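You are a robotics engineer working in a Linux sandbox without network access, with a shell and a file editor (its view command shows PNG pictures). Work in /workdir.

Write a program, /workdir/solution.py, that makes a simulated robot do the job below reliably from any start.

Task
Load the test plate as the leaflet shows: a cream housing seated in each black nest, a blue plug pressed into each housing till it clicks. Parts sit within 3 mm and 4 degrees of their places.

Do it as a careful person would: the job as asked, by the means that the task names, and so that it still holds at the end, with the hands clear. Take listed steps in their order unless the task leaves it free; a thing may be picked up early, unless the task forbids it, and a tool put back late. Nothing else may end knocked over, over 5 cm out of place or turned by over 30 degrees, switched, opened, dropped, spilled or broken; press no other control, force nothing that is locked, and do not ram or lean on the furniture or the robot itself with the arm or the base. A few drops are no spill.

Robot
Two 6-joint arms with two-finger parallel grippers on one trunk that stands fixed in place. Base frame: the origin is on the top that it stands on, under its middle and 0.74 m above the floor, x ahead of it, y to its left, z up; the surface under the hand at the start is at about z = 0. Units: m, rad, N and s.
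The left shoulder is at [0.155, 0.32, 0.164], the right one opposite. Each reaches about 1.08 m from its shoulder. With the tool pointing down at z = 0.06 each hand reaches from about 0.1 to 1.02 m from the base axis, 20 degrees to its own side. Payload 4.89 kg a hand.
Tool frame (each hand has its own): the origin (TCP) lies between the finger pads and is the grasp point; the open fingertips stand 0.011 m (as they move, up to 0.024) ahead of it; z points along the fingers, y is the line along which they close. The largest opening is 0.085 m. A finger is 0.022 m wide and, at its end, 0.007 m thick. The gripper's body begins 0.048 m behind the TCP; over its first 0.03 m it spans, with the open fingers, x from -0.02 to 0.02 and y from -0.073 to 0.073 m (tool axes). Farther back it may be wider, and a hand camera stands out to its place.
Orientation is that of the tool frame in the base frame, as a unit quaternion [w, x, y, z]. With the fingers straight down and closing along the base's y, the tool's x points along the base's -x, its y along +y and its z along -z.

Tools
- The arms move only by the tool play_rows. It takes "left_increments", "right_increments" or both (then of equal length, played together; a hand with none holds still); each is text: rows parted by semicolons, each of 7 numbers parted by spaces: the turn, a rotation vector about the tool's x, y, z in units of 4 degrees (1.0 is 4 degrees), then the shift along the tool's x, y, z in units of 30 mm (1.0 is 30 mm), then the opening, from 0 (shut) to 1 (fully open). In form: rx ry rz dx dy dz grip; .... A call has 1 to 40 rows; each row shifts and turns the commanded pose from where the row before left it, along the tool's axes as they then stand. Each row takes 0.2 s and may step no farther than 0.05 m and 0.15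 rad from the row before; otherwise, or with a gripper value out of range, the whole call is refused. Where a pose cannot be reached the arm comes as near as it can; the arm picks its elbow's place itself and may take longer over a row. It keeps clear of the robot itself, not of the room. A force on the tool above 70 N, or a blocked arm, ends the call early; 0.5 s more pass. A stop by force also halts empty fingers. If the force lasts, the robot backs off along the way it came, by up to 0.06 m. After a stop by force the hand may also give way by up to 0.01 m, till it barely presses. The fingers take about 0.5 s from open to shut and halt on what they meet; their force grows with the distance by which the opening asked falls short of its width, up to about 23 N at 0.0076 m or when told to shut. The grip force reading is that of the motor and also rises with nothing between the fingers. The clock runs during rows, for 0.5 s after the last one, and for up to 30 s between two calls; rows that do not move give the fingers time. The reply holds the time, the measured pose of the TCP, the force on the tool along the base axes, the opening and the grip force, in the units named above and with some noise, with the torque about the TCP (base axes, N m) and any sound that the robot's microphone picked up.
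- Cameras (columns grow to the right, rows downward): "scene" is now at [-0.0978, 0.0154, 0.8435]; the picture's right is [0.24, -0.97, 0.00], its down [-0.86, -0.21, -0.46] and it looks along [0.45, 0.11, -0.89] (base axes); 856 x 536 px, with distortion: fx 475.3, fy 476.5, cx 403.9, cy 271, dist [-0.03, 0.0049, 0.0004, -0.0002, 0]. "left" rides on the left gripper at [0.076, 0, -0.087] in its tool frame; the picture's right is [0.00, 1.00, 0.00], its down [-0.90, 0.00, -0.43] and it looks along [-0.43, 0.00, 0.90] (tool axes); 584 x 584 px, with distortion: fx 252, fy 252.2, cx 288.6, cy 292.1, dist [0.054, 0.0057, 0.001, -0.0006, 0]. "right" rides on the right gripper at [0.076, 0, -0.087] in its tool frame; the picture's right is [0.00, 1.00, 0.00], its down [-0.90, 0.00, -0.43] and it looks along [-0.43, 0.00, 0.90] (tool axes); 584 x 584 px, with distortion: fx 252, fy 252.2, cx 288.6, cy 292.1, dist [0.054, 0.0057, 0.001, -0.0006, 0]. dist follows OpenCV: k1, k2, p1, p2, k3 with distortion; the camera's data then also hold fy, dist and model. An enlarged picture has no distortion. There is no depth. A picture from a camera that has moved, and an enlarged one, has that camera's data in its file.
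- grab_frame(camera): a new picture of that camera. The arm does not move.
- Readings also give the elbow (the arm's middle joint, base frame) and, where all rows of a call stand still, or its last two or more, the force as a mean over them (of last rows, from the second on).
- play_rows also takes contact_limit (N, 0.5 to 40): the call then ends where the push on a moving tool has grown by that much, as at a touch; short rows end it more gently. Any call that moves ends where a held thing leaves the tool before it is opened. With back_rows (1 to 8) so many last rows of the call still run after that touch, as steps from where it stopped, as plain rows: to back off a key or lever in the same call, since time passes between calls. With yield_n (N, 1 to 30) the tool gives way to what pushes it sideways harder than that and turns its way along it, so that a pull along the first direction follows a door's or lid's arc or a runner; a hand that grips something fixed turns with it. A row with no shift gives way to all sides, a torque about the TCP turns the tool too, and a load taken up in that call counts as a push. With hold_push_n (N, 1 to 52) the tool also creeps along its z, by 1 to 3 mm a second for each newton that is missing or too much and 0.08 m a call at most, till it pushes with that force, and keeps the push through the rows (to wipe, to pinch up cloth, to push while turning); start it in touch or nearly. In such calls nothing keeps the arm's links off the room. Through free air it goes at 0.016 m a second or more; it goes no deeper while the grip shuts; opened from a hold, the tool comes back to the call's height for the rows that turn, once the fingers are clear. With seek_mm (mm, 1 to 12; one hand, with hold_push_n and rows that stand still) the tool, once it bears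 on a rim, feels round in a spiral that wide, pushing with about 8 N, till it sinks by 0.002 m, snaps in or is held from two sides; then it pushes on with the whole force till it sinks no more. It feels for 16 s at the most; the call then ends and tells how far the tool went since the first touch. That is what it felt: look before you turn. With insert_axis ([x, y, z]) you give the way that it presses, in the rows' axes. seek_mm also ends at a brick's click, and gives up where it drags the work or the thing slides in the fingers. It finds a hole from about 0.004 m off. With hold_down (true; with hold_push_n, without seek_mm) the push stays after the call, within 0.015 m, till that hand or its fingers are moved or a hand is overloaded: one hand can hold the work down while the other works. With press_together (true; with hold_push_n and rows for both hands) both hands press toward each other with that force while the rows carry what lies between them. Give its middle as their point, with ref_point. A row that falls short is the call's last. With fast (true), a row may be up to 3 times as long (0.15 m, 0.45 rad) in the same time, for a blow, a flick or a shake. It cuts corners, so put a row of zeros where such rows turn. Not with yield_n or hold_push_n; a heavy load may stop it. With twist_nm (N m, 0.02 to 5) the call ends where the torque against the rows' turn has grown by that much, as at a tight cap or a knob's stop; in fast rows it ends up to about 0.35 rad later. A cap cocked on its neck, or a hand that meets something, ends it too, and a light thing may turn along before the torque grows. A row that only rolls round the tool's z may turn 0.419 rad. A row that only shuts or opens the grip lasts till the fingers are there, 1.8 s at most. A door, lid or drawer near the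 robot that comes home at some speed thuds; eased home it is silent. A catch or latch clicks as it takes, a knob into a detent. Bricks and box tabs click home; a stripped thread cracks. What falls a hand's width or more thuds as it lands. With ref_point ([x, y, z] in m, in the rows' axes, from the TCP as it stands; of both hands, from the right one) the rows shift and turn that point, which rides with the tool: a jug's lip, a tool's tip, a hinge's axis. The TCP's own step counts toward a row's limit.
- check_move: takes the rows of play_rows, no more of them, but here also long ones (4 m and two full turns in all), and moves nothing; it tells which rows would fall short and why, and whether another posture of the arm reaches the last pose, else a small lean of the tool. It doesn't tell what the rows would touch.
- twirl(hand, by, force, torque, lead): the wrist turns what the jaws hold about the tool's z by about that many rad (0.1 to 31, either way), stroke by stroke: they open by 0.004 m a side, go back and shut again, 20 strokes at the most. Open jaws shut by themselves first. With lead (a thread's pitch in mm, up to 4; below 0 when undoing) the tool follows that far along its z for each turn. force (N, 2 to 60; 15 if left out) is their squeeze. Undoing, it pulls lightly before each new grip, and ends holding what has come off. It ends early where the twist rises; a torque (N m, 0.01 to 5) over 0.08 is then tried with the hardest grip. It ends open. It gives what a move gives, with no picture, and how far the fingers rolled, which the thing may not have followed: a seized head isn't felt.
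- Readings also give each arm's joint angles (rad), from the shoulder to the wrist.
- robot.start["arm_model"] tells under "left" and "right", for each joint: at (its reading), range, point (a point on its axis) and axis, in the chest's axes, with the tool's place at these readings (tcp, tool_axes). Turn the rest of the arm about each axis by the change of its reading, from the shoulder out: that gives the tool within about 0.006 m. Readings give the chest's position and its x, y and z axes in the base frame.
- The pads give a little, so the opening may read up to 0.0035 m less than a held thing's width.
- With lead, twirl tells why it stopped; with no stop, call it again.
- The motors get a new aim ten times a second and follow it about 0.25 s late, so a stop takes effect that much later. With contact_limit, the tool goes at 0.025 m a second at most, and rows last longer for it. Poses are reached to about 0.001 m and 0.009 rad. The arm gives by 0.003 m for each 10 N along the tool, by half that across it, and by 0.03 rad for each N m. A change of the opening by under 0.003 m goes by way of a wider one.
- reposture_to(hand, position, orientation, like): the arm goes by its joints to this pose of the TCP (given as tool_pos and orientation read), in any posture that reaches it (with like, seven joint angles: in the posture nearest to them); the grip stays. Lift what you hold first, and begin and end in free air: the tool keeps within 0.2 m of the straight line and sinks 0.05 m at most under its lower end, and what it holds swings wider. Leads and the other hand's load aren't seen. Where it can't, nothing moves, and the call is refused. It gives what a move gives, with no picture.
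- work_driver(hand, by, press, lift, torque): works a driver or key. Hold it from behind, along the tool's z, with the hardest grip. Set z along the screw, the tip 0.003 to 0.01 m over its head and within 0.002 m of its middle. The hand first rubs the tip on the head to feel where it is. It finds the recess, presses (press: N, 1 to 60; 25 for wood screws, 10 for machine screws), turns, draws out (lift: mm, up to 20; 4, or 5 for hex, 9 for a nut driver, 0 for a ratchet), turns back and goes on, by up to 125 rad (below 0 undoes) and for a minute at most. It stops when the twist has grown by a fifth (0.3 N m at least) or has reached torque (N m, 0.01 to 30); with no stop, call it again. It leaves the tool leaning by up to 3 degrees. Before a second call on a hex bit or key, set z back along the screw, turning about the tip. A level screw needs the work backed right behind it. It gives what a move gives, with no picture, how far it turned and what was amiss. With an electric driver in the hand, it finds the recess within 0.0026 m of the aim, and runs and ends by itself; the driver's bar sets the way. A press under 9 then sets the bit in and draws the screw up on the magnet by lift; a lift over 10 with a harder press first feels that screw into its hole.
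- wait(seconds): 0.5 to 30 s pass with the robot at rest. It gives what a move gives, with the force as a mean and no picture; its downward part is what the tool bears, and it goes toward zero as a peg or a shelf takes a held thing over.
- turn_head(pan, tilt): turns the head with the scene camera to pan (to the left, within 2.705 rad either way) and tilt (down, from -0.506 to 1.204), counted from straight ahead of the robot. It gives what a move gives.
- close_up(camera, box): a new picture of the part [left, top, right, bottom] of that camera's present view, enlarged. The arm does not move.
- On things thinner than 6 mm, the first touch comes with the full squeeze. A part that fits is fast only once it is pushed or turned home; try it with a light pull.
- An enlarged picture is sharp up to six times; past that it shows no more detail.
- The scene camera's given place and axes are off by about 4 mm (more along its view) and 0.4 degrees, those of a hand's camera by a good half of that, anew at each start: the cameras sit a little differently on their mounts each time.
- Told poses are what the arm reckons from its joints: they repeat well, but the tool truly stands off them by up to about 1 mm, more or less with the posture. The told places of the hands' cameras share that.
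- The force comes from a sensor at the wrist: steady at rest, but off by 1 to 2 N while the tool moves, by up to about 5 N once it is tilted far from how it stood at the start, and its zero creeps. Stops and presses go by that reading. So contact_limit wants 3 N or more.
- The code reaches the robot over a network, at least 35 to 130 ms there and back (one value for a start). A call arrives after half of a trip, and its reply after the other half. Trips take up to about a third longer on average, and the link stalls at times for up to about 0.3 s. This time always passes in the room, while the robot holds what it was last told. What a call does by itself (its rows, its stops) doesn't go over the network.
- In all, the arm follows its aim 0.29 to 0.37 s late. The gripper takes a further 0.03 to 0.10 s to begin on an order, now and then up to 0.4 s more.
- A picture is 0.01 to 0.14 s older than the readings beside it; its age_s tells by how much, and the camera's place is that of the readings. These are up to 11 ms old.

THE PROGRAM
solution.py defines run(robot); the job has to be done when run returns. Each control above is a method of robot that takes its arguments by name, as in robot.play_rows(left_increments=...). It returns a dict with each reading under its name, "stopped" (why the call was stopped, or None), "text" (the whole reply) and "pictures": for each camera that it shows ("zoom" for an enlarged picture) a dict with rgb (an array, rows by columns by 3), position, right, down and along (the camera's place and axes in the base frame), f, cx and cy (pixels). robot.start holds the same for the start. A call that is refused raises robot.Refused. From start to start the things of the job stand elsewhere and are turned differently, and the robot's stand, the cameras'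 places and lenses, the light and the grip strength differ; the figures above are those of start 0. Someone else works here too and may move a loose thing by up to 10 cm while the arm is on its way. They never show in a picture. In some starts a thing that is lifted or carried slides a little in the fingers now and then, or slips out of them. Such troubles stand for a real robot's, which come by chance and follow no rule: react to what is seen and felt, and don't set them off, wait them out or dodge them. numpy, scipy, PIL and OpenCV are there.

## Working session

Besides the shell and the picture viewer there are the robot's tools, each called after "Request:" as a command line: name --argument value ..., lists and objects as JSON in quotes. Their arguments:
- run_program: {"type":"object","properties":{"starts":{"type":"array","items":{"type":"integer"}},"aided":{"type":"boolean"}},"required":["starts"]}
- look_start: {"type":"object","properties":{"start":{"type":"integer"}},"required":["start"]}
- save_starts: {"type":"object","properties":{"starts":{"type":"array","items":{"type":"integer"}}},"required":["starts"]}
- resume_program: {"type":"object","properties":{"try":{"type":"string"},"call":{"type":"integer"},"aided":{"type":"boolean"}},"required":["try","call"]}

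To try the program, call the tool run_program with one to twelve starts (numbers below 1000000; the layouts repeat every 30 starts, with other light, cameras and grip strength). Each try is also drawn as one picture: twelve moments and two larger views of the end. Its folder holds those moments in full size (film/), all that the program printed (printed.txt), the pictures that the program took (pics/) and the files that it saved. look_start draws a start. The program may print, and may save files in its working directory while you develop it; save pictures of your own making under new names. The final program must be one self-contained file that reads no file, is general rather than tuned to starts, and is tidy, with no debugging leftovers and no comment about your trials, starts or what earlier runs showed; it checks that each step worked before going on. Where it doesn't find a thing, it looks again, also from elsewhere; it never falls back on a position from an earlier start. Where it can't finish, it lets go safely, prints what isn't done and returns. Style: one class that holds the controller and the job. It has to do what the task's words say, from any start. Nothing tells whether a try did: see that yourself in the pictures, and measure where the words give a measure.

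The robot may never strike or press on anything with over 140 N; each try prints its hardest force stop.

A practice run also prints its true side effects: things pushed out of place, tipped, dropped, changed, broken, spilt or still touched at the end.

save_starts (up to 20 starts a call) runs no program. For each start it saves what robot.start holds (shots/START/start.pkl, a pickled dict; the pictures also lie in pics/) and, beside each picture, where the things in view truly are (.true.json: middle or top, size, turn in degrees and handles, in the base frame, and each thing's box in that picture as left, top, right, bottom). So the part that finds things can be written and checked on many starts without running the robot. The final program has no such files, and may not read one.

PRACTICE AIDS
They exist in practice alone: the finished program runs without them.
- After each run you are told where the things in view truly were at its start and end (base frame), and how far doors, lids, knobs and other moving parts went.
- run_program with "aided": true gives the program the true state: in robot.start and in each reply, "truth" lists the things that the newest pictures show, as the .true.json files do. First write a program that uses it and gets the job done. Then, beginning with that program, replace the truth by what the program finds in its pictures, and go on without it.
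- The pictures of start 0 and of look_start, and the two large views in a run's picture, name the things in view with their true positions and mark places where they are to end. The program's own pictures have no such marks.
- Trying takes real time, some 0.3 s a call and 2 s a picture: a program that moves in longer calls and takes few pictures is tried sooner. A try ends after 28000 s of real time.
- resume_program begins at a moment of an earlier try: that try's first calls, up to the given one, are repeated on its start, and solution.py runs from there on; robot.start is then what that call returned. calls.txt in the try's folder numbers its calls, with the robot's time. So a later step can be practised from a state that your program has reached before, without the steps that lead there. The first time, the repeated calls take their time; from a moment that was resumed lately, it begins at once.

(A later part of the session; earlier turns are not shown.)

Request:
run_program --starts '[33,32,34,35,36]' --aided true

```text
start 33: the program ran to its end; ended at 724 s after 313 calls; force stops 0; side effects: none; picture: runs/020_start33/film.png
truly, at the start (base frame, m): valve housing middle [0.163, 0.237, 0.052], turned 84.0 degrees; valve housing middle [0.364, 0.363, 0.06], turned -87.0 degrees; valve housing middle [0.461, 0.368, 0.06], turned -87.0 degrees; test plug middle [0.497, -0.022, 0.013], turned 167.0 degrees; test plug middle [0.482, 0.097, 0.013], turned 58.0 degrees; test plug middle [0.422, -0.217, 0.017], turned 88.0 degrees; leaflet middle [0.632, 0.1, 0.133], turned -90.0 degrees; pocket tray middle [0.364, 0.362, 0.011], turned -87.0 degrees; plug tray middle [0.331, -0.199, 0.006], turned -87.0 degrees
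truly, at the end (base frame, m): valve housing middle [0.335, 0.175, 0.083], turned -180.0 degrees; valve housing middle [0.334, 0.063, 0.083], turned 180.0 degrees; valve housing middle [0.159, -0.098, 0.052], turned -89.0 degrees; test plug middle [0.159, -0.093, 0.086], turned 57.0 degrees; test plug middle [0.339, 0.063, 0.116], turned 13.0 degrees; test plug middle [0.34, 0.175, 0.116], turned 98.0 degrees
setback: the housing doesn't go into its nest
setback: a housing isn't in its place
setback: a housing isn't in its place
setback: the plug has slipped out
setback: a plug isn't in its place
setback: a housing isn't in its place
not done: no housing in nest 3
not done: no plug in nest 3

start 32: the program ran to its end; ended at 323 s after 141 calls; force stops 0; side effects: none; picture: runs/020_start32/film.png
truly, at the start (base frame, m): valve housing middle [0.13, 0.67, 0.057], turned -129.0 degrees; valve housing middle [0.284, 0.797, 0.06], turned -90.0 degrees; valve housing middle [0.381, 0.798, 0.06], turned -90.0 degrees; test plug middle [0.218, 0.363, 0.013], turned 145.0 degrees; test plug middle [0.53, 0.29, 0.013], turned -88.0 degrees; test plug middle [0.456, 0.344, 0.013], turned 148.0 degrees; retaining cap middle [0.388, 0.127, 0.012], turned 90.0 degrees; diaphragm middle [0.388, 0.06, 0.012], turned 90.0 degrees; plunger middle [0.388, -0.02, 0.018], turned 90.0 degrees; retaining cap middle [0.318, 0.127, 0.012], turned 90.0 degrees; diaphragm middle [0.318, 0.06, 0.012], turned 90.0 degrees; plunger middle [0.318, -0.02, 0.018], turned 90.0 degrees; diaphragm tray middle [0.318, 0.095, 0.005], turned -90.0 degrees; plunger holder middle [0.318, -0.02, 0.007], turned -90.0 degrees; pocket tray middle [0.284, 0.796, 0.011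], turned -90.0 degrees; leaflet middle [0.612, -0.185, 0.133], turned -90.0 degrees
truly, at the end (base frame, m): valve housing middle [0.334, 0.626, 0.083], turned -180.0 degrees; valve housing middle [0.334, 0.405, 0.083], turned 180.0 degrees; valve housing middle [0.334, 0.517, 0.083], turned -180.0 degrees; test plug middle [0.339, 0.405, 0.116], turned 55.0 degrees; test plug middle [0.339, 0.517, 0.116], turned 3.0 degrees; test plug middle [0.339, 0.626, 0.116], turned 148.0 degrees
setback: stopped in row 4 (right hand): the arm was blocked (forearm on something outside); the commanded pose is now the measured one
setback: stopped in row 2 (right hand): the arm was blocked; the commanded pose is now the measured one

start 34: the program ran to its end; ended at 428 s after 177 calls; force stops 0; side effects: none; picture: runs/020_start34/film.png
truly, at the start (base frame, m): valve housing middle [0.048, 0.69, 0.057], turned -132.0 degrees; valve housing middle [0.229, 0.657, 0.06], turned -96.0 degrees; valve housing middle [0.326, 0.648, 0.06], turned -96.0 degrees; test plug middle [0.396, 0.245, 0.013], turned 67.0 degrees; test plug middle [0.492, 0.17, 0.013], turned 53.0 degrees; test plug middle [0.133, 0.26, 0.013], turned -57.0 degrees; retaining cap middle [0.338, -0.023, 0.012], turned 90.0 degrees; diaphragm middle [0.338, -0.09, 0.012], turned 90.0 degrees; retaining cap middle [0.268, -0.023, 0.012], turned 90.0 degrees
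truly, at the end (base frame, m): valve housing middle [0.285, 0.474, 0.083], turned 180.0 degrees; valve housing middle [0.284, 0.253, 0.083], turned 179.0 degrees; valve housing middle [0.284, 0.365, 0.083], turned 180.0 degrees; test plug middle [0.29, 0.474, 0.116], turned 45.0 degrees; test plug middle [0.289, 0.253, 0.116], turned 57.0 degrees; test plug middle [0.289, 0.365, 0.116], turned 11.0 degrees
setback: the plug has slipped out

start 35: the program ran to its end; ended at 362 s after 152 calls; force stops 0; side effects: none; picture: runs/020_start35/film.png
truly, at the start (base frame, m): valve housing middle [0.226, 0.683, 0.06], turned -85.0 degrees; valve housing middle [0.322, 0.692, 0.06], turned -85.0 degrees; valve housing middle [0.419, 0.701, 0.06], turned -85.0 degrees; test plug middle [0.513, 0.161, 0.013], turned 78.0 degrees; test plug middle [0.204, 0.369, 0.013], turned 55.0 degrees; test plug middle [0.301, 0.103, 0.013], turned 16.0 degrees; retaining cap middle [0.388, 0.027, 0.012], turned 90.0 degrees; retaining cap middle [0.318, 0.027, 0.012], turned 90.0 degrees; diaphragm middle [0.388, -0.04, 0.012], turned 90.0 degrees; diaphragm middle [0.318, -0.04, 0.012], turned 90.0 degrees; diaphragm tray middle [0.318, -0.005, 0.005], turned -90.0 degrees; retaining cap middle [0.248, 0.027, 0.012], turned 90.0 degrees; plunger middle [0.388, -0.12, 0.018], turned 90.0 degrees; plug tray middle [0.328, 0.165, 0.006], turned -90.0 degrees; plunger middle [0.318, -0.12, 0.018], turned 90.0 degrees; diaphragm middle [0.248, -0.04, 0.012], turned 90.0 degrees
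truly, at the end (base frame, m): valve housing middle [0.334, 0.526, 0.083], turned -180.0 degrees; valve housing middle [0.335, 0.417, 0.083], turned -180.0 degrees; valve housing middle [0.335, 0.305, 0.083], turned 180.0 degrees; test plug middle [0.339, 0.526, 0.116], turned 123.0 degrees; test plug middle [0.34, 0.417, 0.116], turned -34.0 degrees; test plug middle [0.331, 0.354, 0.025], turned -88.0 degrees
setback: the plug has slipped out
setback: the plug isn't held as it should be
setback: the plug isn't held as it should be
setback: the plug can't be taken as planned
not done: no plug in nest 3

start 36: the program ran to its end; ended at 318 s after 111 calls; force stops 0; side effects: none; picture: runs/020_start36/film.png
truly, at the start (base frame, m): valve housing middle [0.221, 0.727, 0.06], turned -89.0 degrees; valve housing middle [0.167, 0.558, 0.051], turned -36.0 degrees; valve housing middle [0.415, 0.729, 0.06], turned -89.0 degrees; test plug middle [0.145, 0.258, 0.013], turned 59.0 degrees; test plug middle [0.489, 0.234, 0.013], turned -124.0 degrees; test plug middle [0.441, 0.335, 0.015], turned -125.0 degrees; pocket tray middle [0.318, 0.727, 0.011], turned -89.0 degrees; retaining cap middle [0.388, 0.027, 0.012], turned 90.0 degrees; retaining cap middle [0.318, 0.027, 0.012], turned 90.0 degrees; diaphragm middle [0.388, -0.04, 0.012], turned 90.0 degrees; diaphragm middle [0.318, -0.04, 0.012], turned 90.0 degrees; diaphragm tray middle [0.318, -0.005, 0.005], turned -90.0 degrees; retaining cap middle [0.248, 0.027, 0.012], turned 90.0 degrees; plug tray middle [0.328, 0.165, 0.006], turned -90.0 degrees; plunger middle [0.388, -0.12, 0.018], turned 90.0 degrees; diaphragm middle [0.248, -0.04, 0.012], turned 90.0 degrees
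truly, at the end (base frame, m): valve housing middle [0.335, 0.524, 0.083], turned -180.0 degrees; valve housing middle [0.167, 0.564, 0.051], turned -37.0 degrees; valve housing middle [0.335, 0.415, 0.083], turned -180.0 degrees; test plug middle [0.145, 0.258, 0.013], turned 59.0 degrees; test plug middle [0.489, 0.234, 0.013], turned -124.0 degrees; test plug middle [0.441, 0.335, 0.015], turned -125.0 degrees
setback: stopped in row 4 (left hand): the arm was blocked (forearm on something outside); the commanded pose is now the measured one
setback: stopped in row 6 (left hand): the arm was blocked (forearm on something outside); the commanded pose is now the measured one
setback: stopped in row 3 (left hand): the arm was blocked (forearm on something outside); the commanded pose is now the measured one
not done: no housing in nest 3
not done: no plug in nest 1
not done: no plug in nest 2
not done: no plug in nest 3
```

```bash
cd /workdir/runs; cat > /workdir/dev/n.sh <<'EOF'
# n.sh run from to : notes between call numbers
awk -v a=${2:-0} -v b=${3:-9999} '{n=substr($1,2)+0; if(n>=a&&n<=b) print}' /workdir/runs/$1/notes.txt | sed 's/the commanded pose is now the measured one//; s/np.float64//g; s/, /,/g; s/\[.contact_limit.\]//' | cut -c1-${4:-190}
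EOF
sh ../dev/n.sh 020_start33 0 200 | grep -v "found\|grip 0.048"
```

```text
[18 t41] plate [357.0,61.1,0.0] -0.3 False leaflet [536.2,101.1,0.1]
[18 t41] mounts {'left': ([0.2,1.8,2.5],(0.79)),'right': ([2.0,0.2,-2.9],(0.83))}
[21 t56] plate [353.3,61.6,-0.0] -0.2 True leaflet [535.8,101.1,0.2]
[21 t56] mounts {'left': ([0.2,1.8,2.5],(0.79)),'right': ([2.0,0.2,-2.9],(0.83))}
[21 t56] MOVE right housing [162.5,234.4] > 0 [334.3,171.7] cost 0.40 lean 1 g0 10.8s
[26 t76] again housing[162.8,235.0,52.5] y84.1 t1.2 | err[-0.2,-2.0,0.5] y84.0 t0 [0.53] []
[33 t92] held housing[317.3,172.1,134.1] y179.3 t2.8 | err[1.3,0.1,-0.9] y180.0 t1 0.76 moved [1.3,-1.1,3.9] [0.4 2.7 0.3]
[33 t92] plate [354.9,65.5] -0.31 [0.79]
[36 t100]   stop left [-0.1,-0.6,10.8] [-0.2,0.4,-0.2] [] 
[39 t104]   stop left [0.1,0.2,10.6] [0.3,0.2,-0.2] [] 
[42 t108]   stop left [-0.2,0.1,10.1] [-0.5,0.4,-0.4] [] 
[45 t112]   stop left [-1.1,-0.1,10.4] [0.1,0.8,-0.6] [] 
[48 t116]   stop left [-0.3,0.4,10.4] [-0.3,0.5,0.7] [] 
[49 t117] RECOVER RuntimeError: the housing doesn't go into its nest
[53 t127]   stop left [-0.2,0.4,11.2] [-0.4,0.4,0.7] [] 
[55 t130] MOVE right housing [163.2,234.6] > 0 [336.0,175.6] cost 0.59 lean 1 g2 12.6s
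[58 t145] again housing[162.7,235.1,52.7] y83.8 t0.4 | err[0.7,-1.9,0.7] y84.0 t0 [0.54] []
[65 t162] held housing[319.3,175.1,137.2] y179.0 t1.7 | err[0.3,0.1,-0.8] y179.0 t1 0.68 moved [-0.2,-0.0,1.8] [-0.   1.5  0.4]
[65 t162] plate [354.8,65.0] -0.3 [0.82]
[68 t171]   stop left [0.7,0.2,3.5] [0.0,0.4,-1.0] [] 
[72 t175] plate [354.9,65.1] -0.31 [0.78]
[72 t175] place housing[335.8,175.5,83.2] y-179.9 t0.0 | err[0.8,0.5,0.2] y-180.0 t0 [0.5] [0.31]
[72 t175] MOVE right housing [365.8,361.6] > 1 [335.4,65.2] cost 0.36 lean 2 g4 6.5s
[75 t187] again housing[365.0,360.9,60.2] y-87.8 t0.2 | err[1.0,-2.1,0.2] y-87.0 t0 [0.53] []
[78 t196]   grip 0.0492
[82 t205] held housing[321.1,63.6,134.1] y179.9 t0.6 | err[-1.9,-2.4,-0.9] y-180.0 t1 0.71 moved [0.3,-2.1,3.9] [0.1 0.6 0.2]
[82 t205] plate [352.9,62.2] -0.29 [0.8]
[85 t213]   stop left [-0.3,0.4,3.5] [0.1,0.6,0.5] [] 
[89 t218] plate [353.1,62.1] -0.25 [0.67]
[89 t218] place housing[331.9,62.5,83.2] y179.7 t0.0 | err[-2.1,-2.5,0.2] y-180.0 t0 [0.53] [0.38]
[89 t218] MOVE left housing [462.0,367.0] > 2 [333.1,-47.8] cost 0.27 lean 1 g4 2.2s
[94 t232] again housing[460.9,366.2,60.3] y-87.2 t0.3 | err[-0.1,-1.8,0.3] y-87.0 t0 [0.51] []
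[97 t242]   grip 0.0492
[101 t253] held housing[318.5,-48.0,131.9] y179.6 t0.3 | err[-0.5,-1.0,-0.1] y180.0 t0 0.71 moved [-1.3,-1.1,5.6] [-0.1  0.4  0. ]
[101 t253] plate [353.6,64.3] 0.12 [0.82]
[104 t261]   stop left [-0.1,-0.6,4.0] [0.3,-1.3,0.8] [] 
[108 t266] plate [353.8,64.3] 0.13 [0.61]
[108 t266] place housing[333.4,-46.1,83.2] y-179.8 t0.0 | err[-1.6,-1.1,0.2] y-180.0 t0 [0.56] [0.43]
[108 t266] MOVE right plug [493.8,-26.2] > 0 [340.7,175.5] cost 0.35 lean 2 g173 1.3s
[113 t279] again plug[499.4,-23.9,19.0] y0.1 t0.0 | err[2.4,-1.9,6.0] y167.0 t0 [0.57] []
[116 t286]   grip 0.0176
[120 t293] plate [354.5,65.3] -0.16 [0.67]
[120 t293] place housing[335.7,175.7,83.2] y-179.8 t0.0 | err[0.7,0.7,0.2] y-180.0 t0 [0.47] [0.17]
[120 t293] RECOVER RuntimeError: a housing isn't in its place
[124 t303]   stop left [-0.1,0.2,2.9] [0.2,0.4,1.3] [] 
[126 t307] MOVE right housing [335.7,175.7] > 0 [335.3,175.4] cost 0.08 lean 0 g0 1.9s
[130 t314] again housing[333.7,176.4,80.7] y179.5 t3.6 | err[-1.3,1.4,-2.3] y-180.0 t0 [0.27] [0.27,0.27,0.22,0.22]
[133 t329]   grip 0.0492
[137 t334] held housing[323.1,176.4,138.6] y179.5 t4.2 | err[1.1,0.4,-0.4] y180.0 t3 0.74 moved [6.2,-0.8,-0.8] [-0.1  4.5  0.2]
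[137 t334] plate [354.8,64.9] -0.29 [0.75]
[140 t342]   stop left [0.3,0.5,4.4] [0.0,0.3,-0.5] [] 
[144 t346] plate [354.4,65.1] -0.33 [0.68]
[144 t346] place housing[335.2,175.5,83.2] y179.9 t0.0 | err[0.2,0.5,0.2] y-180.0 t0 [0.49] [0.28]
[144 t346] MOVE right plug [482.9,96.3] > 0 [340.1,175.5] cost 0.29 lean 2 g201 1.7s
[148 t354] again plug[484.5,95.8,18.9] y-0.0 t0.0 | err[2.5,-1.2,5.9] y58.0 t0 [0.57] []
[151 t361]   grip 0.0176
[155 t368] plate [354.7,65.2] -0.09 [0.68]
[155 t368] place housing[335.4,175.5,83.2] y-179.8 t0.0 | err[0.4,0.5,0.2] y-180.0 t0 [0.46] [0.17]
[155 t368] RECOVER RuntimeError: a housing isn't in its place
[159 t378]   stop left [-0.2,-0.3,3.2] [-0.3,0.5,1.3] [] 
[161 t381] MOVE right housing [335.4,175.5] > 0 [335.4,175.3] cost 0.06 lean 0 g0 2.4s
[165 t389] again housing[335.2,175.8,84.0] y180.0 t0.6 | err[0.2,0.8,1.0] y-180.0 t0 [0.33] [0.37,0.37,0.33,0.33]
[172 t409] held housing[320.3,175.5,136.4] y179.7 t1.2 | err[0.3,0.5,-0.6] y-180.0 t1 0.75 moved [1.2,-0.4,2.2] [0.  0.9 0.3]
[172 t409] plate [354.8,65.0] -0.28 [0.74]
[175 t416]   stop left [0.3,0.2,4.0] [0.0,0.8,-0.8] [] 
[179 t421] plate [354.7,65.3] -0.3 [0.69]
[179 t421] place housing[335.5,175.3,83.2] y179.9 t0.0 | err[0.5,0.3,0.2] y180.0 t0 [0.49] [0.32]
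[179 t421] MOVE left plug [498.9,-23.4] > 0 [340.4,175.3] cost 0.37 lean 0 g201 1.5s
[184 t436] again plug[495.1,-18.7,23.1] y134.8 t0.0 | err[-2.9,3.3,10.1] y167.0 t0 [0.56] []
[187 t443]   grip 0.0176
[189 t448] PLAY the plug has slipped out [398.1,126.0,206.1] [0.1,-0.7,0.2]
[189 t448]   stop left [57.7,-49.3,10.2] [0.1,-0.7,0.2] ['heard: thud'] []
[189 t448] RECOVER RuntimeError: the plug has slipped out
[197 t459] MOVE left plug [420.4,-224.9] > 0 [340.4,175.3] cost 0.39 lean 6 g425 1.5s
```

```bash
cd /workdir/dev && wc -l p*.py tap.py final.py && cat p9_job.py
```

```text
   283 p1_geom.py
    86 p1_pose.py
   114 p2_shape.py
   234 p3_arm.py
    97 p4_see.py
   249 p5_fit.py
    93 p6_kind.py
   125 p7_plan.py
    48 p8_base.py
   532 p9_job.py
   125 tap.py
  1530 final.py
  3516 total
# ---------------------------------------------------------------- the job

UNSEEN_ROOM = [solid([[(0.4, -2, 0), (2, 2, 0.28)], [(0.66, -2, 0), (2, 2, 2)]])]
TOUCH = 6
LEAST_WORTH = 0.18
GOOD_WORTH = 0.4
AWKWARD = 2.4


class PlateLoader:
    """Finds the plate and the parts, seats three housings and presses a plug into each."""

    def __init__(self, robot):
        self.robot, self.reading = robot, robot.start
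        self.random = np.random.default_rng(0)
        self.grip = {hand: 1.0 for hand in SIDE}
        self.mats = {}
        self.mounts = dict.fromkeys(SIDE, Record(offset=np.zeros(3), agreement=0.6))
        self.fixtures = UNSEEN_ROOM
        self.scenery = []
        self.plate = self.bare = self.allowed = self.last_seen = None
        self.parts = []
        self.held = None
        self.clicked = False

    # ------------------------------------------------------------ moving

    def tool(self, hand):
        w, x, y, z = self.reading[hand + "_orientation"]
        return pose(Rotation.from_quat([x, y, z, w]).as_matrix(), self.reading[hand + "_tool_pos"])

    def joints(self, hand):
        return solve(hand, self.tool(hand))[0]

    def postures(self):
        return {hand: self.joints(hand) for hand in SIDE}

    def opening(self, hand):
        return self.reading[hand + "_opening"]

    def play(self, hand, poses, **guards):
        """Takes the tool through the poses. False if a touch that the guards ask for ends the move."""
        for first in range(0, len(poses), 39):
            stretch = np.array([self.tool(hand), *poses[first:first + 39], poses[:first + 39][-1]])
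            steps = inverse(stretch[:-1]) @ stretch[1:]
            rows = np.c_[rotation_of(steps) / (4 * DEGREE), steps[:, :3, 3] / 0.03, [self.grip[hand]] * len(steps)]
            text = "; ".join(" ".join(f"{value:.5f}" for value in row) for row in rows)
            self.reading = self.robot.play_rows(**{hand + "_increments": text}, **guards)
            stopped = self.reading["stopped"]
            self.clicked |= "snap" in self.reading["text"]
            if self.held and self.is_lost():
                raise RuntimeError(f"the {self.held.part.kind.name} has slipped out")
            if stopped and (not guards or "its limit" in stopped or "blocked" in stopped):
                raise RuntimeError(stopped)
            if stopped:
                return False
        return True

    def is_lost(self):
        return (self.opening(self.held.hand) < self.held.width - 8 * MM
                or "left the tool" in (self.reading["stopped"] or ""))

    def line(self, hand, goal, step=0.02, **guards):
        return self.play(hand, straight(self.tool(hand), goal, step), **guards)

    def set_grip(self, hand, opening):
        if self.grip[hand] != opening / WIDEST:
            self.grip[hand] = opening / WIDEST
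            self.play(hand, [self.tool(hand)])

    def room(self, without=None):
        """All that an arm must keep off, apart from the bench and the other arm."""
        parts = [part for part in self.parts if part is not without and not (self.held and part is self.held.part)]
        return TRUNK + self.fixtures + obstacles_of(parts)

    def travel(self, hand, goal):
        """Takes the arm to a posture by a free way; a part is carried low and gently."""
        balls = gripper_balls(self.opening(hand))
        loaded = self.held and self.held.hand == hand
        if loaded:
            balls = np.vstack([balls, carried(self.held.part.kind.balls, self.held.pose)])
        obstacles = self.room() + [floor(0.025)] + arm_rods(OTHER[hand], self.joints(OTHER[hand]))
        way = route(hand, self.joints(hand), goal, lambda joints: clearance(hand, joints, balls, obstacles),
                    6 if loaded else -1, self.random)
        if way is None:
            raise RuntimeError(f"no free way for the {hand} arm")
        step, poses = 0.025 if loaded else 0.04, []
        for start, end in zip(way, way[1:]):
            fine = forward(hand, [start, *sweep(start, end, 0.004)])[0]
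            distance, angle = apart(fine[:-1], fine[1:])
            run = np.cumsum(np.maximum(distance / step, angle / 0.13))
            marks = np.searchsorted(run, np.linspace(0, run[-1], int(run[-1]) + 2)[1:-1])
            poses += [*fine[marks + 1], fine[-1], fine[-1]]
        self.play(hand, poses)
        if apart(self.tool(hand), poses[-1])[0] > 0.015:
            raise RuntimeError(f"the {hand} arm fell short")

    def park(self, hand, posture):
        if np.abs(self.joints(hand) - posture).max() > 0.03:
            self.travel(hand, posture)

    def back_off(self, hand, distance):
        """Draws the open hand back along its own axis, as far as it is free to."""
        poses = straight(self.tool(hand), self.tool(hand) @ shift(z=-distance), 0.015)
        gaps = clearance(hand, solve(hand, poses), gripper_balls(self.opening(hand)), TRUNK + self.fixtures)
        count = np.argmax(np.r_[gaps, -1] < min(gaps[0], 0) - MM)
        self.play(hand, poses[:count])

    # ------------------------------------------------------------ looking

    def view_of(self, camera, picture):
        view = make_view(picture, self.mats.get(camera, MAT))
        if camera in SIDE:
            tool = self.tool(camera)
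            if self.mounts[camera].agreement < 0.78 and self.opening(camera) > WIDEST - MM:
                self.mounts[camera] = max(self.mounts[camera], mount_error(view, tool), key=lambda m: m.agreement)
            view.eye -= tool[:3, :3] @ self.mounts[camera].offset
        return masked(view, [part for hand in SIDE for part in robot_solids(hand, self.tool(hand), self.opening(hand))])

    def look(self, camera):
        self.reading = self.robot.wait(seconds=0.5)
        picture = self.robot.grab_frame(camera=camera)["pictures"][camera]
        mat = mat_colour(picture["rgb"])
        if mat is not None:
            self.mats[camera] = mat
        return self.view_of(camera, picture)

    def zoom(self, camera, view, points):
        """An enlarged view of some points in the camera's present view."""
        pixels, _ = project(view, points)
        box = np.clip([pixels.min(0) - 12, pixels.max(0) + 12], 0, view.clear.shape[::-1])
        return self.view_of(camera, self.robot.close_up(camera=camera, box=box.astype(int).ravel().tolist())["pictures"]["zoom"])

    def look_at(self, point):
        """A list with the view of a point from near, or an empty one where no camera gets there."""
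        look = plan_look(point, self.room() + [floor(0.06)], self.postures(), self.random)
        if look is None:
            return []
        self.park(OTHER[look.hand], look.postures[OTHER[look.hand]])
        self.set_grip(look.hand, WIDEST)
        self.travel(look.hand, look.postures[look.hand])
        return [self.look(look.hand)]

    def clear_for(self, view, part):
        """The view without the other parts of the same kind, and without all that stands before the part."""
        distance = length(place(part.pose, part.kind.model.middle) - view.eye)
        solids = [(points, other.kind is part.kind) for other in self.parts if other is not part
                  for points in solids_of(other.kind.model, other.pose)]
        solids += [(points, False) for points in self.scenery]
        return masked(view, [points for points, alike in solids
                             if alike or length(points.mean(0) - view.eye) < distance - 0.015])

    def look_round(self):
        """First views of the bench. The left shoulder keeps still: it is low enough to hit a housing."""
        for hand in SIDE:
            self.line(hand, shift(z=max(0.4 - self.tool(hand)[2, 3], 0)) @ self.tool(hand), 0.04)
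        self.travel("right", hanging("right", 0, 0.3, 0.62))
        swing, views = self.joints("left")[0], []
        for hand, posture in (("left", hanging("left", swing, 0.4, 0.42, 2.9)),
                              ("left", hanging("left", swing, 0.27, 0.62, -QUARTER))):
            self.travel(hand, posture)
            views.append(self.look(hand))
        views.append(self.look("scene"))
        self.travel("left", hanging("left", swing, 0.27, 0.62))
        for T in (shift(0.4, 0, 0.42) @ turn(z=2.6), shift(0.27, 0.1, 0.33)):
            self.travel("right", solve("right", T @ DOWN)[0])
            views.append(self.look("right"))
        return views

    def map_bench(self, views):
        """Finds the plate, the leaflet and the bare mat. True if the plate shows clearly."""
        self.plate, agreement = find_plate(views)
        leaflet, _ = find_leaflet(views, self.plate)
        mat = np.max([colour_on(BENCH, view, "mat")[0] for view in views], 0) > 0.8
        mat = ndimage.binary_opening(mat, np.ones((3, 3))) & (BENCH[..., 1] > self.plate[1, 3] - 0.42)
        if not mat.any():
            return False
        low, high = np.percentile(BENCH[mat], [0.2, 99.8], axis=0)
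        self.allowed = ((BENCH > low - 0.01) & (BENCH < high + 0.01)).all(2)
        self.bare = mat & (BENCH[..., 1] > self.plate[1, 3] - 0.34)
        self.fixtures = fixtures_of(self.plate, leaflet, max(high[0] - 0.02, self.plate[0, 3] + 0.3))
        self.scenery = solids_of(BOARD, leaflet) + solids_of(PLATE, self.plate)[4::4]
        self.last_seen = self.plate[:3, 3]
        return agreement > 0.4

    def missing(self):
        return [kind for kind in (HOUSINGS, PLUGS) if sum(part.kind is kind for part in self.parts) < 3]

    def levels_at(self, spot):
        """The heights on which a part may lie at a spot: the bench, or the plate and its nests."""
        x, y, _ = place(inverse(self.plate), spot)
        return (0, 0.012, 0.031) if -0.15 < x < 0.09 and abs(y) < 0.19 else (0,)

    def find_parts(self, views):
        """Adds the parts that the views show and that aren't known yet."""
        for kind in self.missing():
            tried = []
            for _ in range(8):
                known = [part for part in self.parts if part.kind is kind]
                rest = [masked(view, self.scenery + [points for part in known for points in solids_of(kind.model, part.pose)])
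                        for view in views]
                spots = [spot for spot in likely_spots(kind, rest, self.allowed)
                         if all(length(spot - other) > 0.03 for other in tried)]
                if len(known) == 3 or not spots:
                    break
                tried.append(spots[0])
                T, worth = identify(kind, spots[0], self.levels_at(spots[0]), rest, kind.reach)
                balls = carried(kind.balls, T)
                if worth > LEAST_WORTH and room_gaps(balls[:, :3], 0.3 * balls[:, 3], obstacles_of(known)).min() > 0:
                    self.parts.append(new_part(kind, T, 6 * MM))

    def survey(self):
        views = self.look_round()
        self.map_bench(views)
        self.find_parts(views)
        for _ in range(3):
            views += self.look_at(place(self.plate, (0.03, 0, 0.03)))
            if self.map_bench(views):
                return
        raise RuntimeError("the plate can't be made out")

    def search_parts(self):
        """Looks over the bench, outward from where a part was last seen, till all six are known."""
        spots = [self.plate[:3, 3] + (x, y, 0.02) for x in (-0.27, -0.05, 0.14) for y in (-0.3, -0.1, 0.1, 0.3)]
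        spots = [self.last_seen * (1, 1, 0), *sorted(spots, key=lambda spot: length(spot - self.last_seen))]
        views = []
        for spot in spots:
            if not self.missing():
                break
            views = views[-2:] + self.look_at(spot)
            if views:
                self.find_parts(views)

    def lose(self, part):
        self.parts = [other for other in self.parts if other is not part]
        self.last_seen = part.pose[:3, 3]

    def find_again(self, part, view):
        """Measures a part anew from near; it may have been moved or may have toppled."""
        kind, clear = part.kind, self.clear_for(view, part)
        T, worth = refit(kind, part.pose, [clear])
        spot = place(part.pose, kind.model.middle)
        for reach in (kind.reach, 0.11):
            if worth < GOOD_WORTH:
                other, its_worth = identify(kind, spot, self.levels_at(spot), [clear], reach)
                T, worth = (other, its_worth) if its_worth > 1.15 * worth else (T, worth)
        if worth < LEAST_WORTH:
            self.lose(part)
            raise RuntimeError(f"the {kind.name} isn't where it was")
        if kind is HOUSINGS:
            T, _ = polish(kind.model, T, clear, LOOSE, T)
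        if angle_between(T[:3, 2], UP) < kind.wobble:
            T = spun_like(shift(*T[:3, 3]), T)
        part.pose, part.margin = spun_like(T, part.pose) if kind is PLUGS else T, MM

    # ------------------------------------------------------------ choosing

    def loose(self, kind=None):
        return [part for part in self.parts if part.nest is None and (kind is None or part.kind is kind)]

    def home(self, kind, nest):
        return next((part for part in self.parts if part.kind is kind and part.nest == nest), None)

    def open_places(self):
        """The places still to fill, in the leaflet's order: (kind of part, nest)."""
        return [(kind, nest) for kind in (HOUSINGS, PLUGS) for nest in range(3) if not self.home(kind, nest)]

    def place_of(self, kind, nest):
        housing = self.home(HOUSINGS, nest)
        seat = housing.pose if housing else self.plate @ SEATS[nest]
        return seat @ PORT if kind is PLUGS else seat

    def in_the_way(self, kind, nest):
        """The loose parts that lie where a part is to go."""
        balls = carried(kind.balls, self.place_of(kind, nest))
        return [part for part in self.loose() if room_gaps(balls[:, :3], balls[:, 3], obstacles_of([part])).min() < 2 * MM]

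    def moves_now(self, part, goals, hands=SIDE):
        return plan_moves(part, goals, self.room(part), self.postures(), hands)

    def moves_later(self, part, nests):
        """Ways to bring a part to its next place once some more nests are loaded."""
        waiting = [self.place_of(kind, nest) for kind, nest in self.open_places()
                   if kind is part.kind and not (kind is HOUSINGS and nest in nests)]
        done = [other for other in self.parts if other.nest is not None]
        done += [new_part(HOUSINGS, self.place_of(HOUSINGS, nest), 1.5 * MM) for nest in nests]
        postures = self.postures()
        for hand, nest in itertools.product(SIDE, nests):
            over = solve(hand, shift(z=0.1) @ self.place_of(HOUSINGS, nest) @ DOWN)[0]
            postures[hand] = postures[hand] if np.isnan(over).any() else over
        return plan_moves(part, waiting[:1] if part.kind is HOUSINGS else waiting[-1:],
                          TRUNK + self.fixtures + obstacles_of(done), postures)

    def free_stands(self, part, stand, headings):
        """Poses on bare mat, clear of all things and of the low shoulders, the nearest to the plate first."""
        spare = ndimage.distance_transform_edt(self.bare) * CELL
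        spots = BENCH[::5, ::5][spare[::5, ::5] > 0.03]
        spots = spots[np.min([length((spots - shoulder_of(hand))[:, :2]) for hand in SIDE], 0) > 0.29]
        room, poses = self.room(part), [part.pose]
        for spot in spots[np.argsort(length(spots - self.plate[:3, 3]))]:
            for yaw in np.arange(headings) * 2 * np.pi / headings:
                T = shift(*spot) @ turn(z=yaw) @ stand
                balls = carried(part.kind.balls, T)
                cells = (balls[:, 1::-1] - BENCH[0, 0, 1::-1]).T / CELL
                if (all(length(T[:3, 3] - other[:3, 3]) > 0.07 or apart(T, other)[1] > 0.1 for other in poses)
                        and (ndimage.map_coordinates(spare, cells, order=0) > balls[:, 3] + 0.008).all()
                        and room_gaps(balls[:, :3], balls[:, 3], room).min() > 0.025):
                    poses.append(T)
        return poses[1:61]

    def plan_setting_down(self, part):
        """A move that stands a part where it can be taken at any time, or at least stands it better."""
        nests = [nest for kind, nest in self.open_places() if kind is HOUSINGS]
        nests = nests if part.kind is PLUGS else nests[:-1]
        for number, (stand, headings) in enumerate(part.kind.stands):
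            if number and any(angle_between(part.pose[2, :3], T[2, :3]) < 0.4 for T, _ in part.kind.stands[:number + 1]):
                break
            for move in self.moves_now(part, self.free_stands(part, stand, headings))[:25]:
                if number or any(later.cost < AWKWARD - 0.6 for later in self.moves_later(new_part(part.kind, move.goal), nests)):
                    return Record(**vars(move), nest=None)
        return None

    def choose_move(self):
        """The next move: it fills the next place, unless that would shut in a part that is still loose."""
        kind, nest = self.open_places()[0]
        blocking = self.in_the_way(kind, nest)
        best, least, shut_in = None, np.inf, blocking or self.loose(kind)
        for part in self.loose(kind):
            if any(other is not part for other in blocking):
                continue
            for move in self.moves_now(part, [self.place_of(kind, nest)])[:1]:
                others = [other for other in self.loose() if other is not part and kind is HOUSINGS]
                later = [min([later.cost for later in self.moves_later(other, [nest])] + [5]) for other in others]
                if move.cost + sum(later) < least:
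                    best, least = Record(**vars(move), nest=nest), move.cost + sum(later)
                    shut_in = [other for other, cost in zip(others, later) if cost > AWKWARD]
        for part in sorted(shut_in, key=lambda part: part.handled):
            move = self.plan_setting_down(part) if part.handled < 3 else None
            if move:
                return move
        return best

    # ------------------------------------------------------------ handling

    def approach(self, move):
        """Brings the open hand over the part and measures it; gives the move for where it truly lies."""
        part, hand, grasps = move.part, move.hand, move.part.kind.grasps
        for _ in range(4):
            self.park(OTHER[hand], move.postures[OTHER[hand]])
            self.set_grip(hand, grasps.opening[move.first])
            self.travel(hand, solve(hand, part.pose @ grasps.tool[move.first] @ shift(z=-part.kind.hover))[0])
            self.find_again(part, self.look(hand))
            moves = plan_moves(part, [move.goal], self.room(part), self.postures(), [hand], move.first)
            if not moves:
                break
            move = Record(**moves[0].__dict__, nest=move.nest)
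            hover = part.pose @ grasps.tool[move.first] @ shift(z=-part.kind.hover)
            distance, angle = apart(self.tool(hand), hover)
            if distance < 0.02 and angle < 0.2 and np.abs(self.joints(OTHER[hand]) - move.postures[OTHER[hand]]).max() < 0.03:
                self.set_grip(hand, grasps.opening[move.first])
                self.line(hand, hover)
                return move
        raise RuntimeError(f"the {part.kind.name} can't be taken as planned")

    def pick(self, move):
        part, hand, grasps = move.part, move.hand, move.part.kind.grasps
        grasp = part.pose @ grasps.tool[move.first]
        if not self.line(hand, grasp, 0.01, contact_limit=TOUCH):
            if apart(self.tool(hand), grasp)[0] > 5 * MM:
                raise RuntimeError(f"the hand met something over the {part.kind.name}")
            self.line(hand, self.tool(hand) @ shift(z=-2 * MM))
        self.set_grip(hand, 0)
        if abs(self.opening(hand) + MM - grasps.width[move.first]) > 0.07 * grasps.width[move.first] + 2 * MM:
            raise RuntimeError(f"the {part.kind.name} isn't held as it should be")
        self.held = Record(hand=hand, part=part, pose=inverse(grasps.tool[move.second]), width=self.opening(hand),
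                           opening=grasps.opening[move.first], origin=self.tool(hand), lift=move.lift)
        self.play(hand, straight(self.tool(hand), shift(z=0.025) @ grasp, 0.01)
                  + straight(shift(z=0.025) @ grasp, move.lift, 0.015))

    def measure_held(self, view):
        """Measures how the part sits in the fingers; it can slide and tip between the pads."""
        held, kind, tool = self.held, self.held.part.kind, self.tool(self.held.hand)
        held.part.pose = start = tool @ held.pose
        view, spread = self.clear_for(view, held.part), (0.02, 0.2, 0.02, 0.01, 0.002, 0.01)
        rough, _ = fit(kind.model, start, [view], spread, WIDE, kind.colour, tool)
        T, agreement = best_of(polish(kind.model, T, view, spread, tool) for T in (start, rough))
        if agreement < 0.45:
            raise RuntimeError(f"the {kind.name} can't be made out in the hand")
        held.part.pose = spun_like(T, start) if kind is PLUGS else T
        held.pose = inverse(tool) @ held.part.pose

    def measure_plate(self, view):
        """Measures the plate anew, so that the arm's small error is the same for part and nest."""
        view = masked(view, [points for part in self.parts for points in solids_of(part.kind.model, part.pose)])
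        T, agreement = fit(PLATE, self.plate, [view], LEVEL, (6, 4, 3, 2, 2, 1.5))
        if agreement < 0.3 or apart(T, self.plate)[0] > 8 * MM:
            raise RuntimeError("the plate can't be made out")
        self.plate = T
        self.fixtures[0] = solid(PLATE.boxes, T)

    def bring(self, T, step, **guards):
        """Moves the held part straight to a pose."""
        return self.line(self.held.hand, T @ inverse(self.held.pose), step, **guards)

    def ease(self, T):
        """Moves the held part to a pose through what should be free air; at a touch it goes back."""
        outset = self.tool(self.held.hand)
        if not self.bring(T, 0.01, contact_limit=TOUCH):
            self.line(self.held.hand, outset, 0.01)
            raise RuntimeError(f"the {self.held.part.kind.name} has met something")

    def height_over(self, T):
        return (self.tool(self.held.hand) @ self.held.pose)[2, 3] - T[2, 3]

    def seat_housing(self, nest, view):
        self.measure_held(view)
        self.measure_plate(view)
        seat = self.place_of(HOUSINGS, nest)
        self.ease(shift(z=0.04) @ seat @ shift(x=6 * MM))
        for x, y in ((0.5, 0), (2, 0), (0.5, 1.5), (0.5, -1.5), (-0.7, 0)):
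            aim = seat @ shift(x * MM, y * MM)
            self.ease(shift(z=0.016) @ aim @ shift(x=1.5 * MM))
            self.bring(shift(z=-5 * MM) @ aim, 0.003, contact_limit=TOUCH)
            if self.height_over(seat) < 2.5 * MM:
                return
            self.line(self.held.hand, shift(z=0.01) @ self.tool(self.held.hand))
        raise RuntimeError("the housing doesn't go into its nest")

    def press_plug(self, nest, view):
        hand, plug, housing = self.held.hand, self.held.part, self.home(HOUSINGS, nest)
        plug.pose = self.tool(hand) @ self.held.pose
        self.check_place(housing, view)
        close = self.zoom(hand, view, np.vstack([place(T, 1.5 * PLUG.points) for T in (plug.pose, housing.pose @ PORT)]))
        self.measure_held(close)
        housing.pose, _ = fit(HOUSING, housing.pose, [self.clear_for(close, housing)],
                              (1e-4, 1e-4, 0.003, 0.002, 0.002, 1e-5), (2, 1.5, 1, 1))
        port = spun_like(housing.pose @ PORT, plug.pose)
        self.ease(shift(z=0.03) @ port)
        self.ease(shift(z=0.013) @ port)
        self.clicked = False
        self.bring(shift(z=-8 * MM) @ port, 0.002, contact_limit=16)
        if not self.clicked:
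            axis = (self.tool(hand)[:3, :3].T @ -port[:3, 2]).round(4).tolist()
            self.play(hand, [self.tool(hand)] * 8, hold_push_n=20, seek_mm=4, insert_axis=axis)
        if not self.clicked:
            raise RuntimeError("the plug hasn't clicked")

    def check_place(self, part, view):
        """Measures a part against its place; one that is off counts as loose again."""
        self.measure_plate(view)
        aim = self.plate @ SEATS[part.nest] if part.kind is HOUSINGS else self.place_of(PLUGS, part.nest)
        views = [self.clear_for(view, part)]
        part.pose, agreement = fit(part.kind.model, aim, views, (1e-4, 1e-4, 0.03, 0.005, 0.005, 1e-5), FINE)
        distance, angle = apart(part.pose, aim)
        if worth_of(part.kind, part.pose, agreement, views) < LEAST_WORTH or distance > 3 * MM or angle > 3 * DEGREE:
            part.nest, part.margin = None, 6 * MM
            raise RuntimeError(f"a {part.kind.name} isn't in its place")

    def let_go(self):
        held, self.held = self.held, None
        held.part.pose, held.part.margin = self.tool(held.hand) @ held.pose, MM
        held.part.handled += 1
        self.set_grip(held.hand, held.opening)
        self.back_off(held.hand, held.part.kind.hover)

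    def put(self, move):
        part, hand = move.part, move.hand
        self.travel(hand, solve(hand, move.hover)[0])
        view = self.look(hand)
        if move.nest is None:
            self.measure_held(view)
            goal = spun_like(move.goal, part.pose) if part.kind is PLUGS else move.goal
            self.ease(shift(z=0.012) @ goal)
            self.bring(shift(z=-6 * MM) @ goal, 0.003, contact_limit=4)
        elif part.kind is HOUSINGS:
            self.seat_housing(move.nest, view)
        else:
            self.press_plug(move.nest, view)
        self.let_go()
        part.nest, part.doubts = move.nest, dict.fromkeys(SIDE, 0.0)
        if move.nest is None:
            self.find_again(part, self.look(hand))
        else:
            self.check_place(part, self.look(hand))

    def recover(self, hand):
        """After a setback: a part still held goes back to where it was, and the hand comes clear."""
        if self.held and not self.is_lost():
            if self.tool(hand)[2, 3] > 0.06:
                self.line(hand, shift(z=0.025) @ self.tool(hand), 0.01, contact_limit=TOUCH)
            self.travel(hand, solve(hand, self.held.lift)[0])
            self.line(hand, shift(z=0.025) @ self.held.origin)
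            self.line(hand, shift(z=-3 * MM) @ self.held.origin, 0.004, contact_limit=4)
            self.let_go()
            return
        if self.held:
            self.held.part.pose = self.tool(hand) @ self.held.pose
            self.lose(self.held.part)
            self.held = None
        self.set_grip(hand, min(max(self.opening(hand) + 0.025, self.grip[hand] * WIDEST), WIDEST))
        if self.tool(hand)[2, 3] < 0.2:
            self.back_off(hand, 0.2 - self.tool(hand)[2, 3])

    def work(self):
        self.survey()
        for _ in range(24):
            if not self.open_places():
                break
            move = None
            try:
                self.search_parts()
                move = self.choose_move()
                if move is None:
                    break
                move = self.approach(move)
                self.pick(move)
                self.put(move)
            except RuntimeError as setback:
                print("setback:", setback)
                if move:
                    doubt = 0.4 * self.random.random(len(move.part.kind.grasps.cost))
                    doubt[move.first] += 0.4
                    move.part.doubts[move.hand] += doubt
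                    self.recover(move.hand)
        for hand in SIDE:
            self.park(hand, parkings(hand, self.joints(hand)[0], self.room())[0])
        for kind, nest in self.open_places():
            print(f"not done: no {kind.name} in nest {nest + 1}")


def run(robot):
    PlateLoader(robot).work()
```

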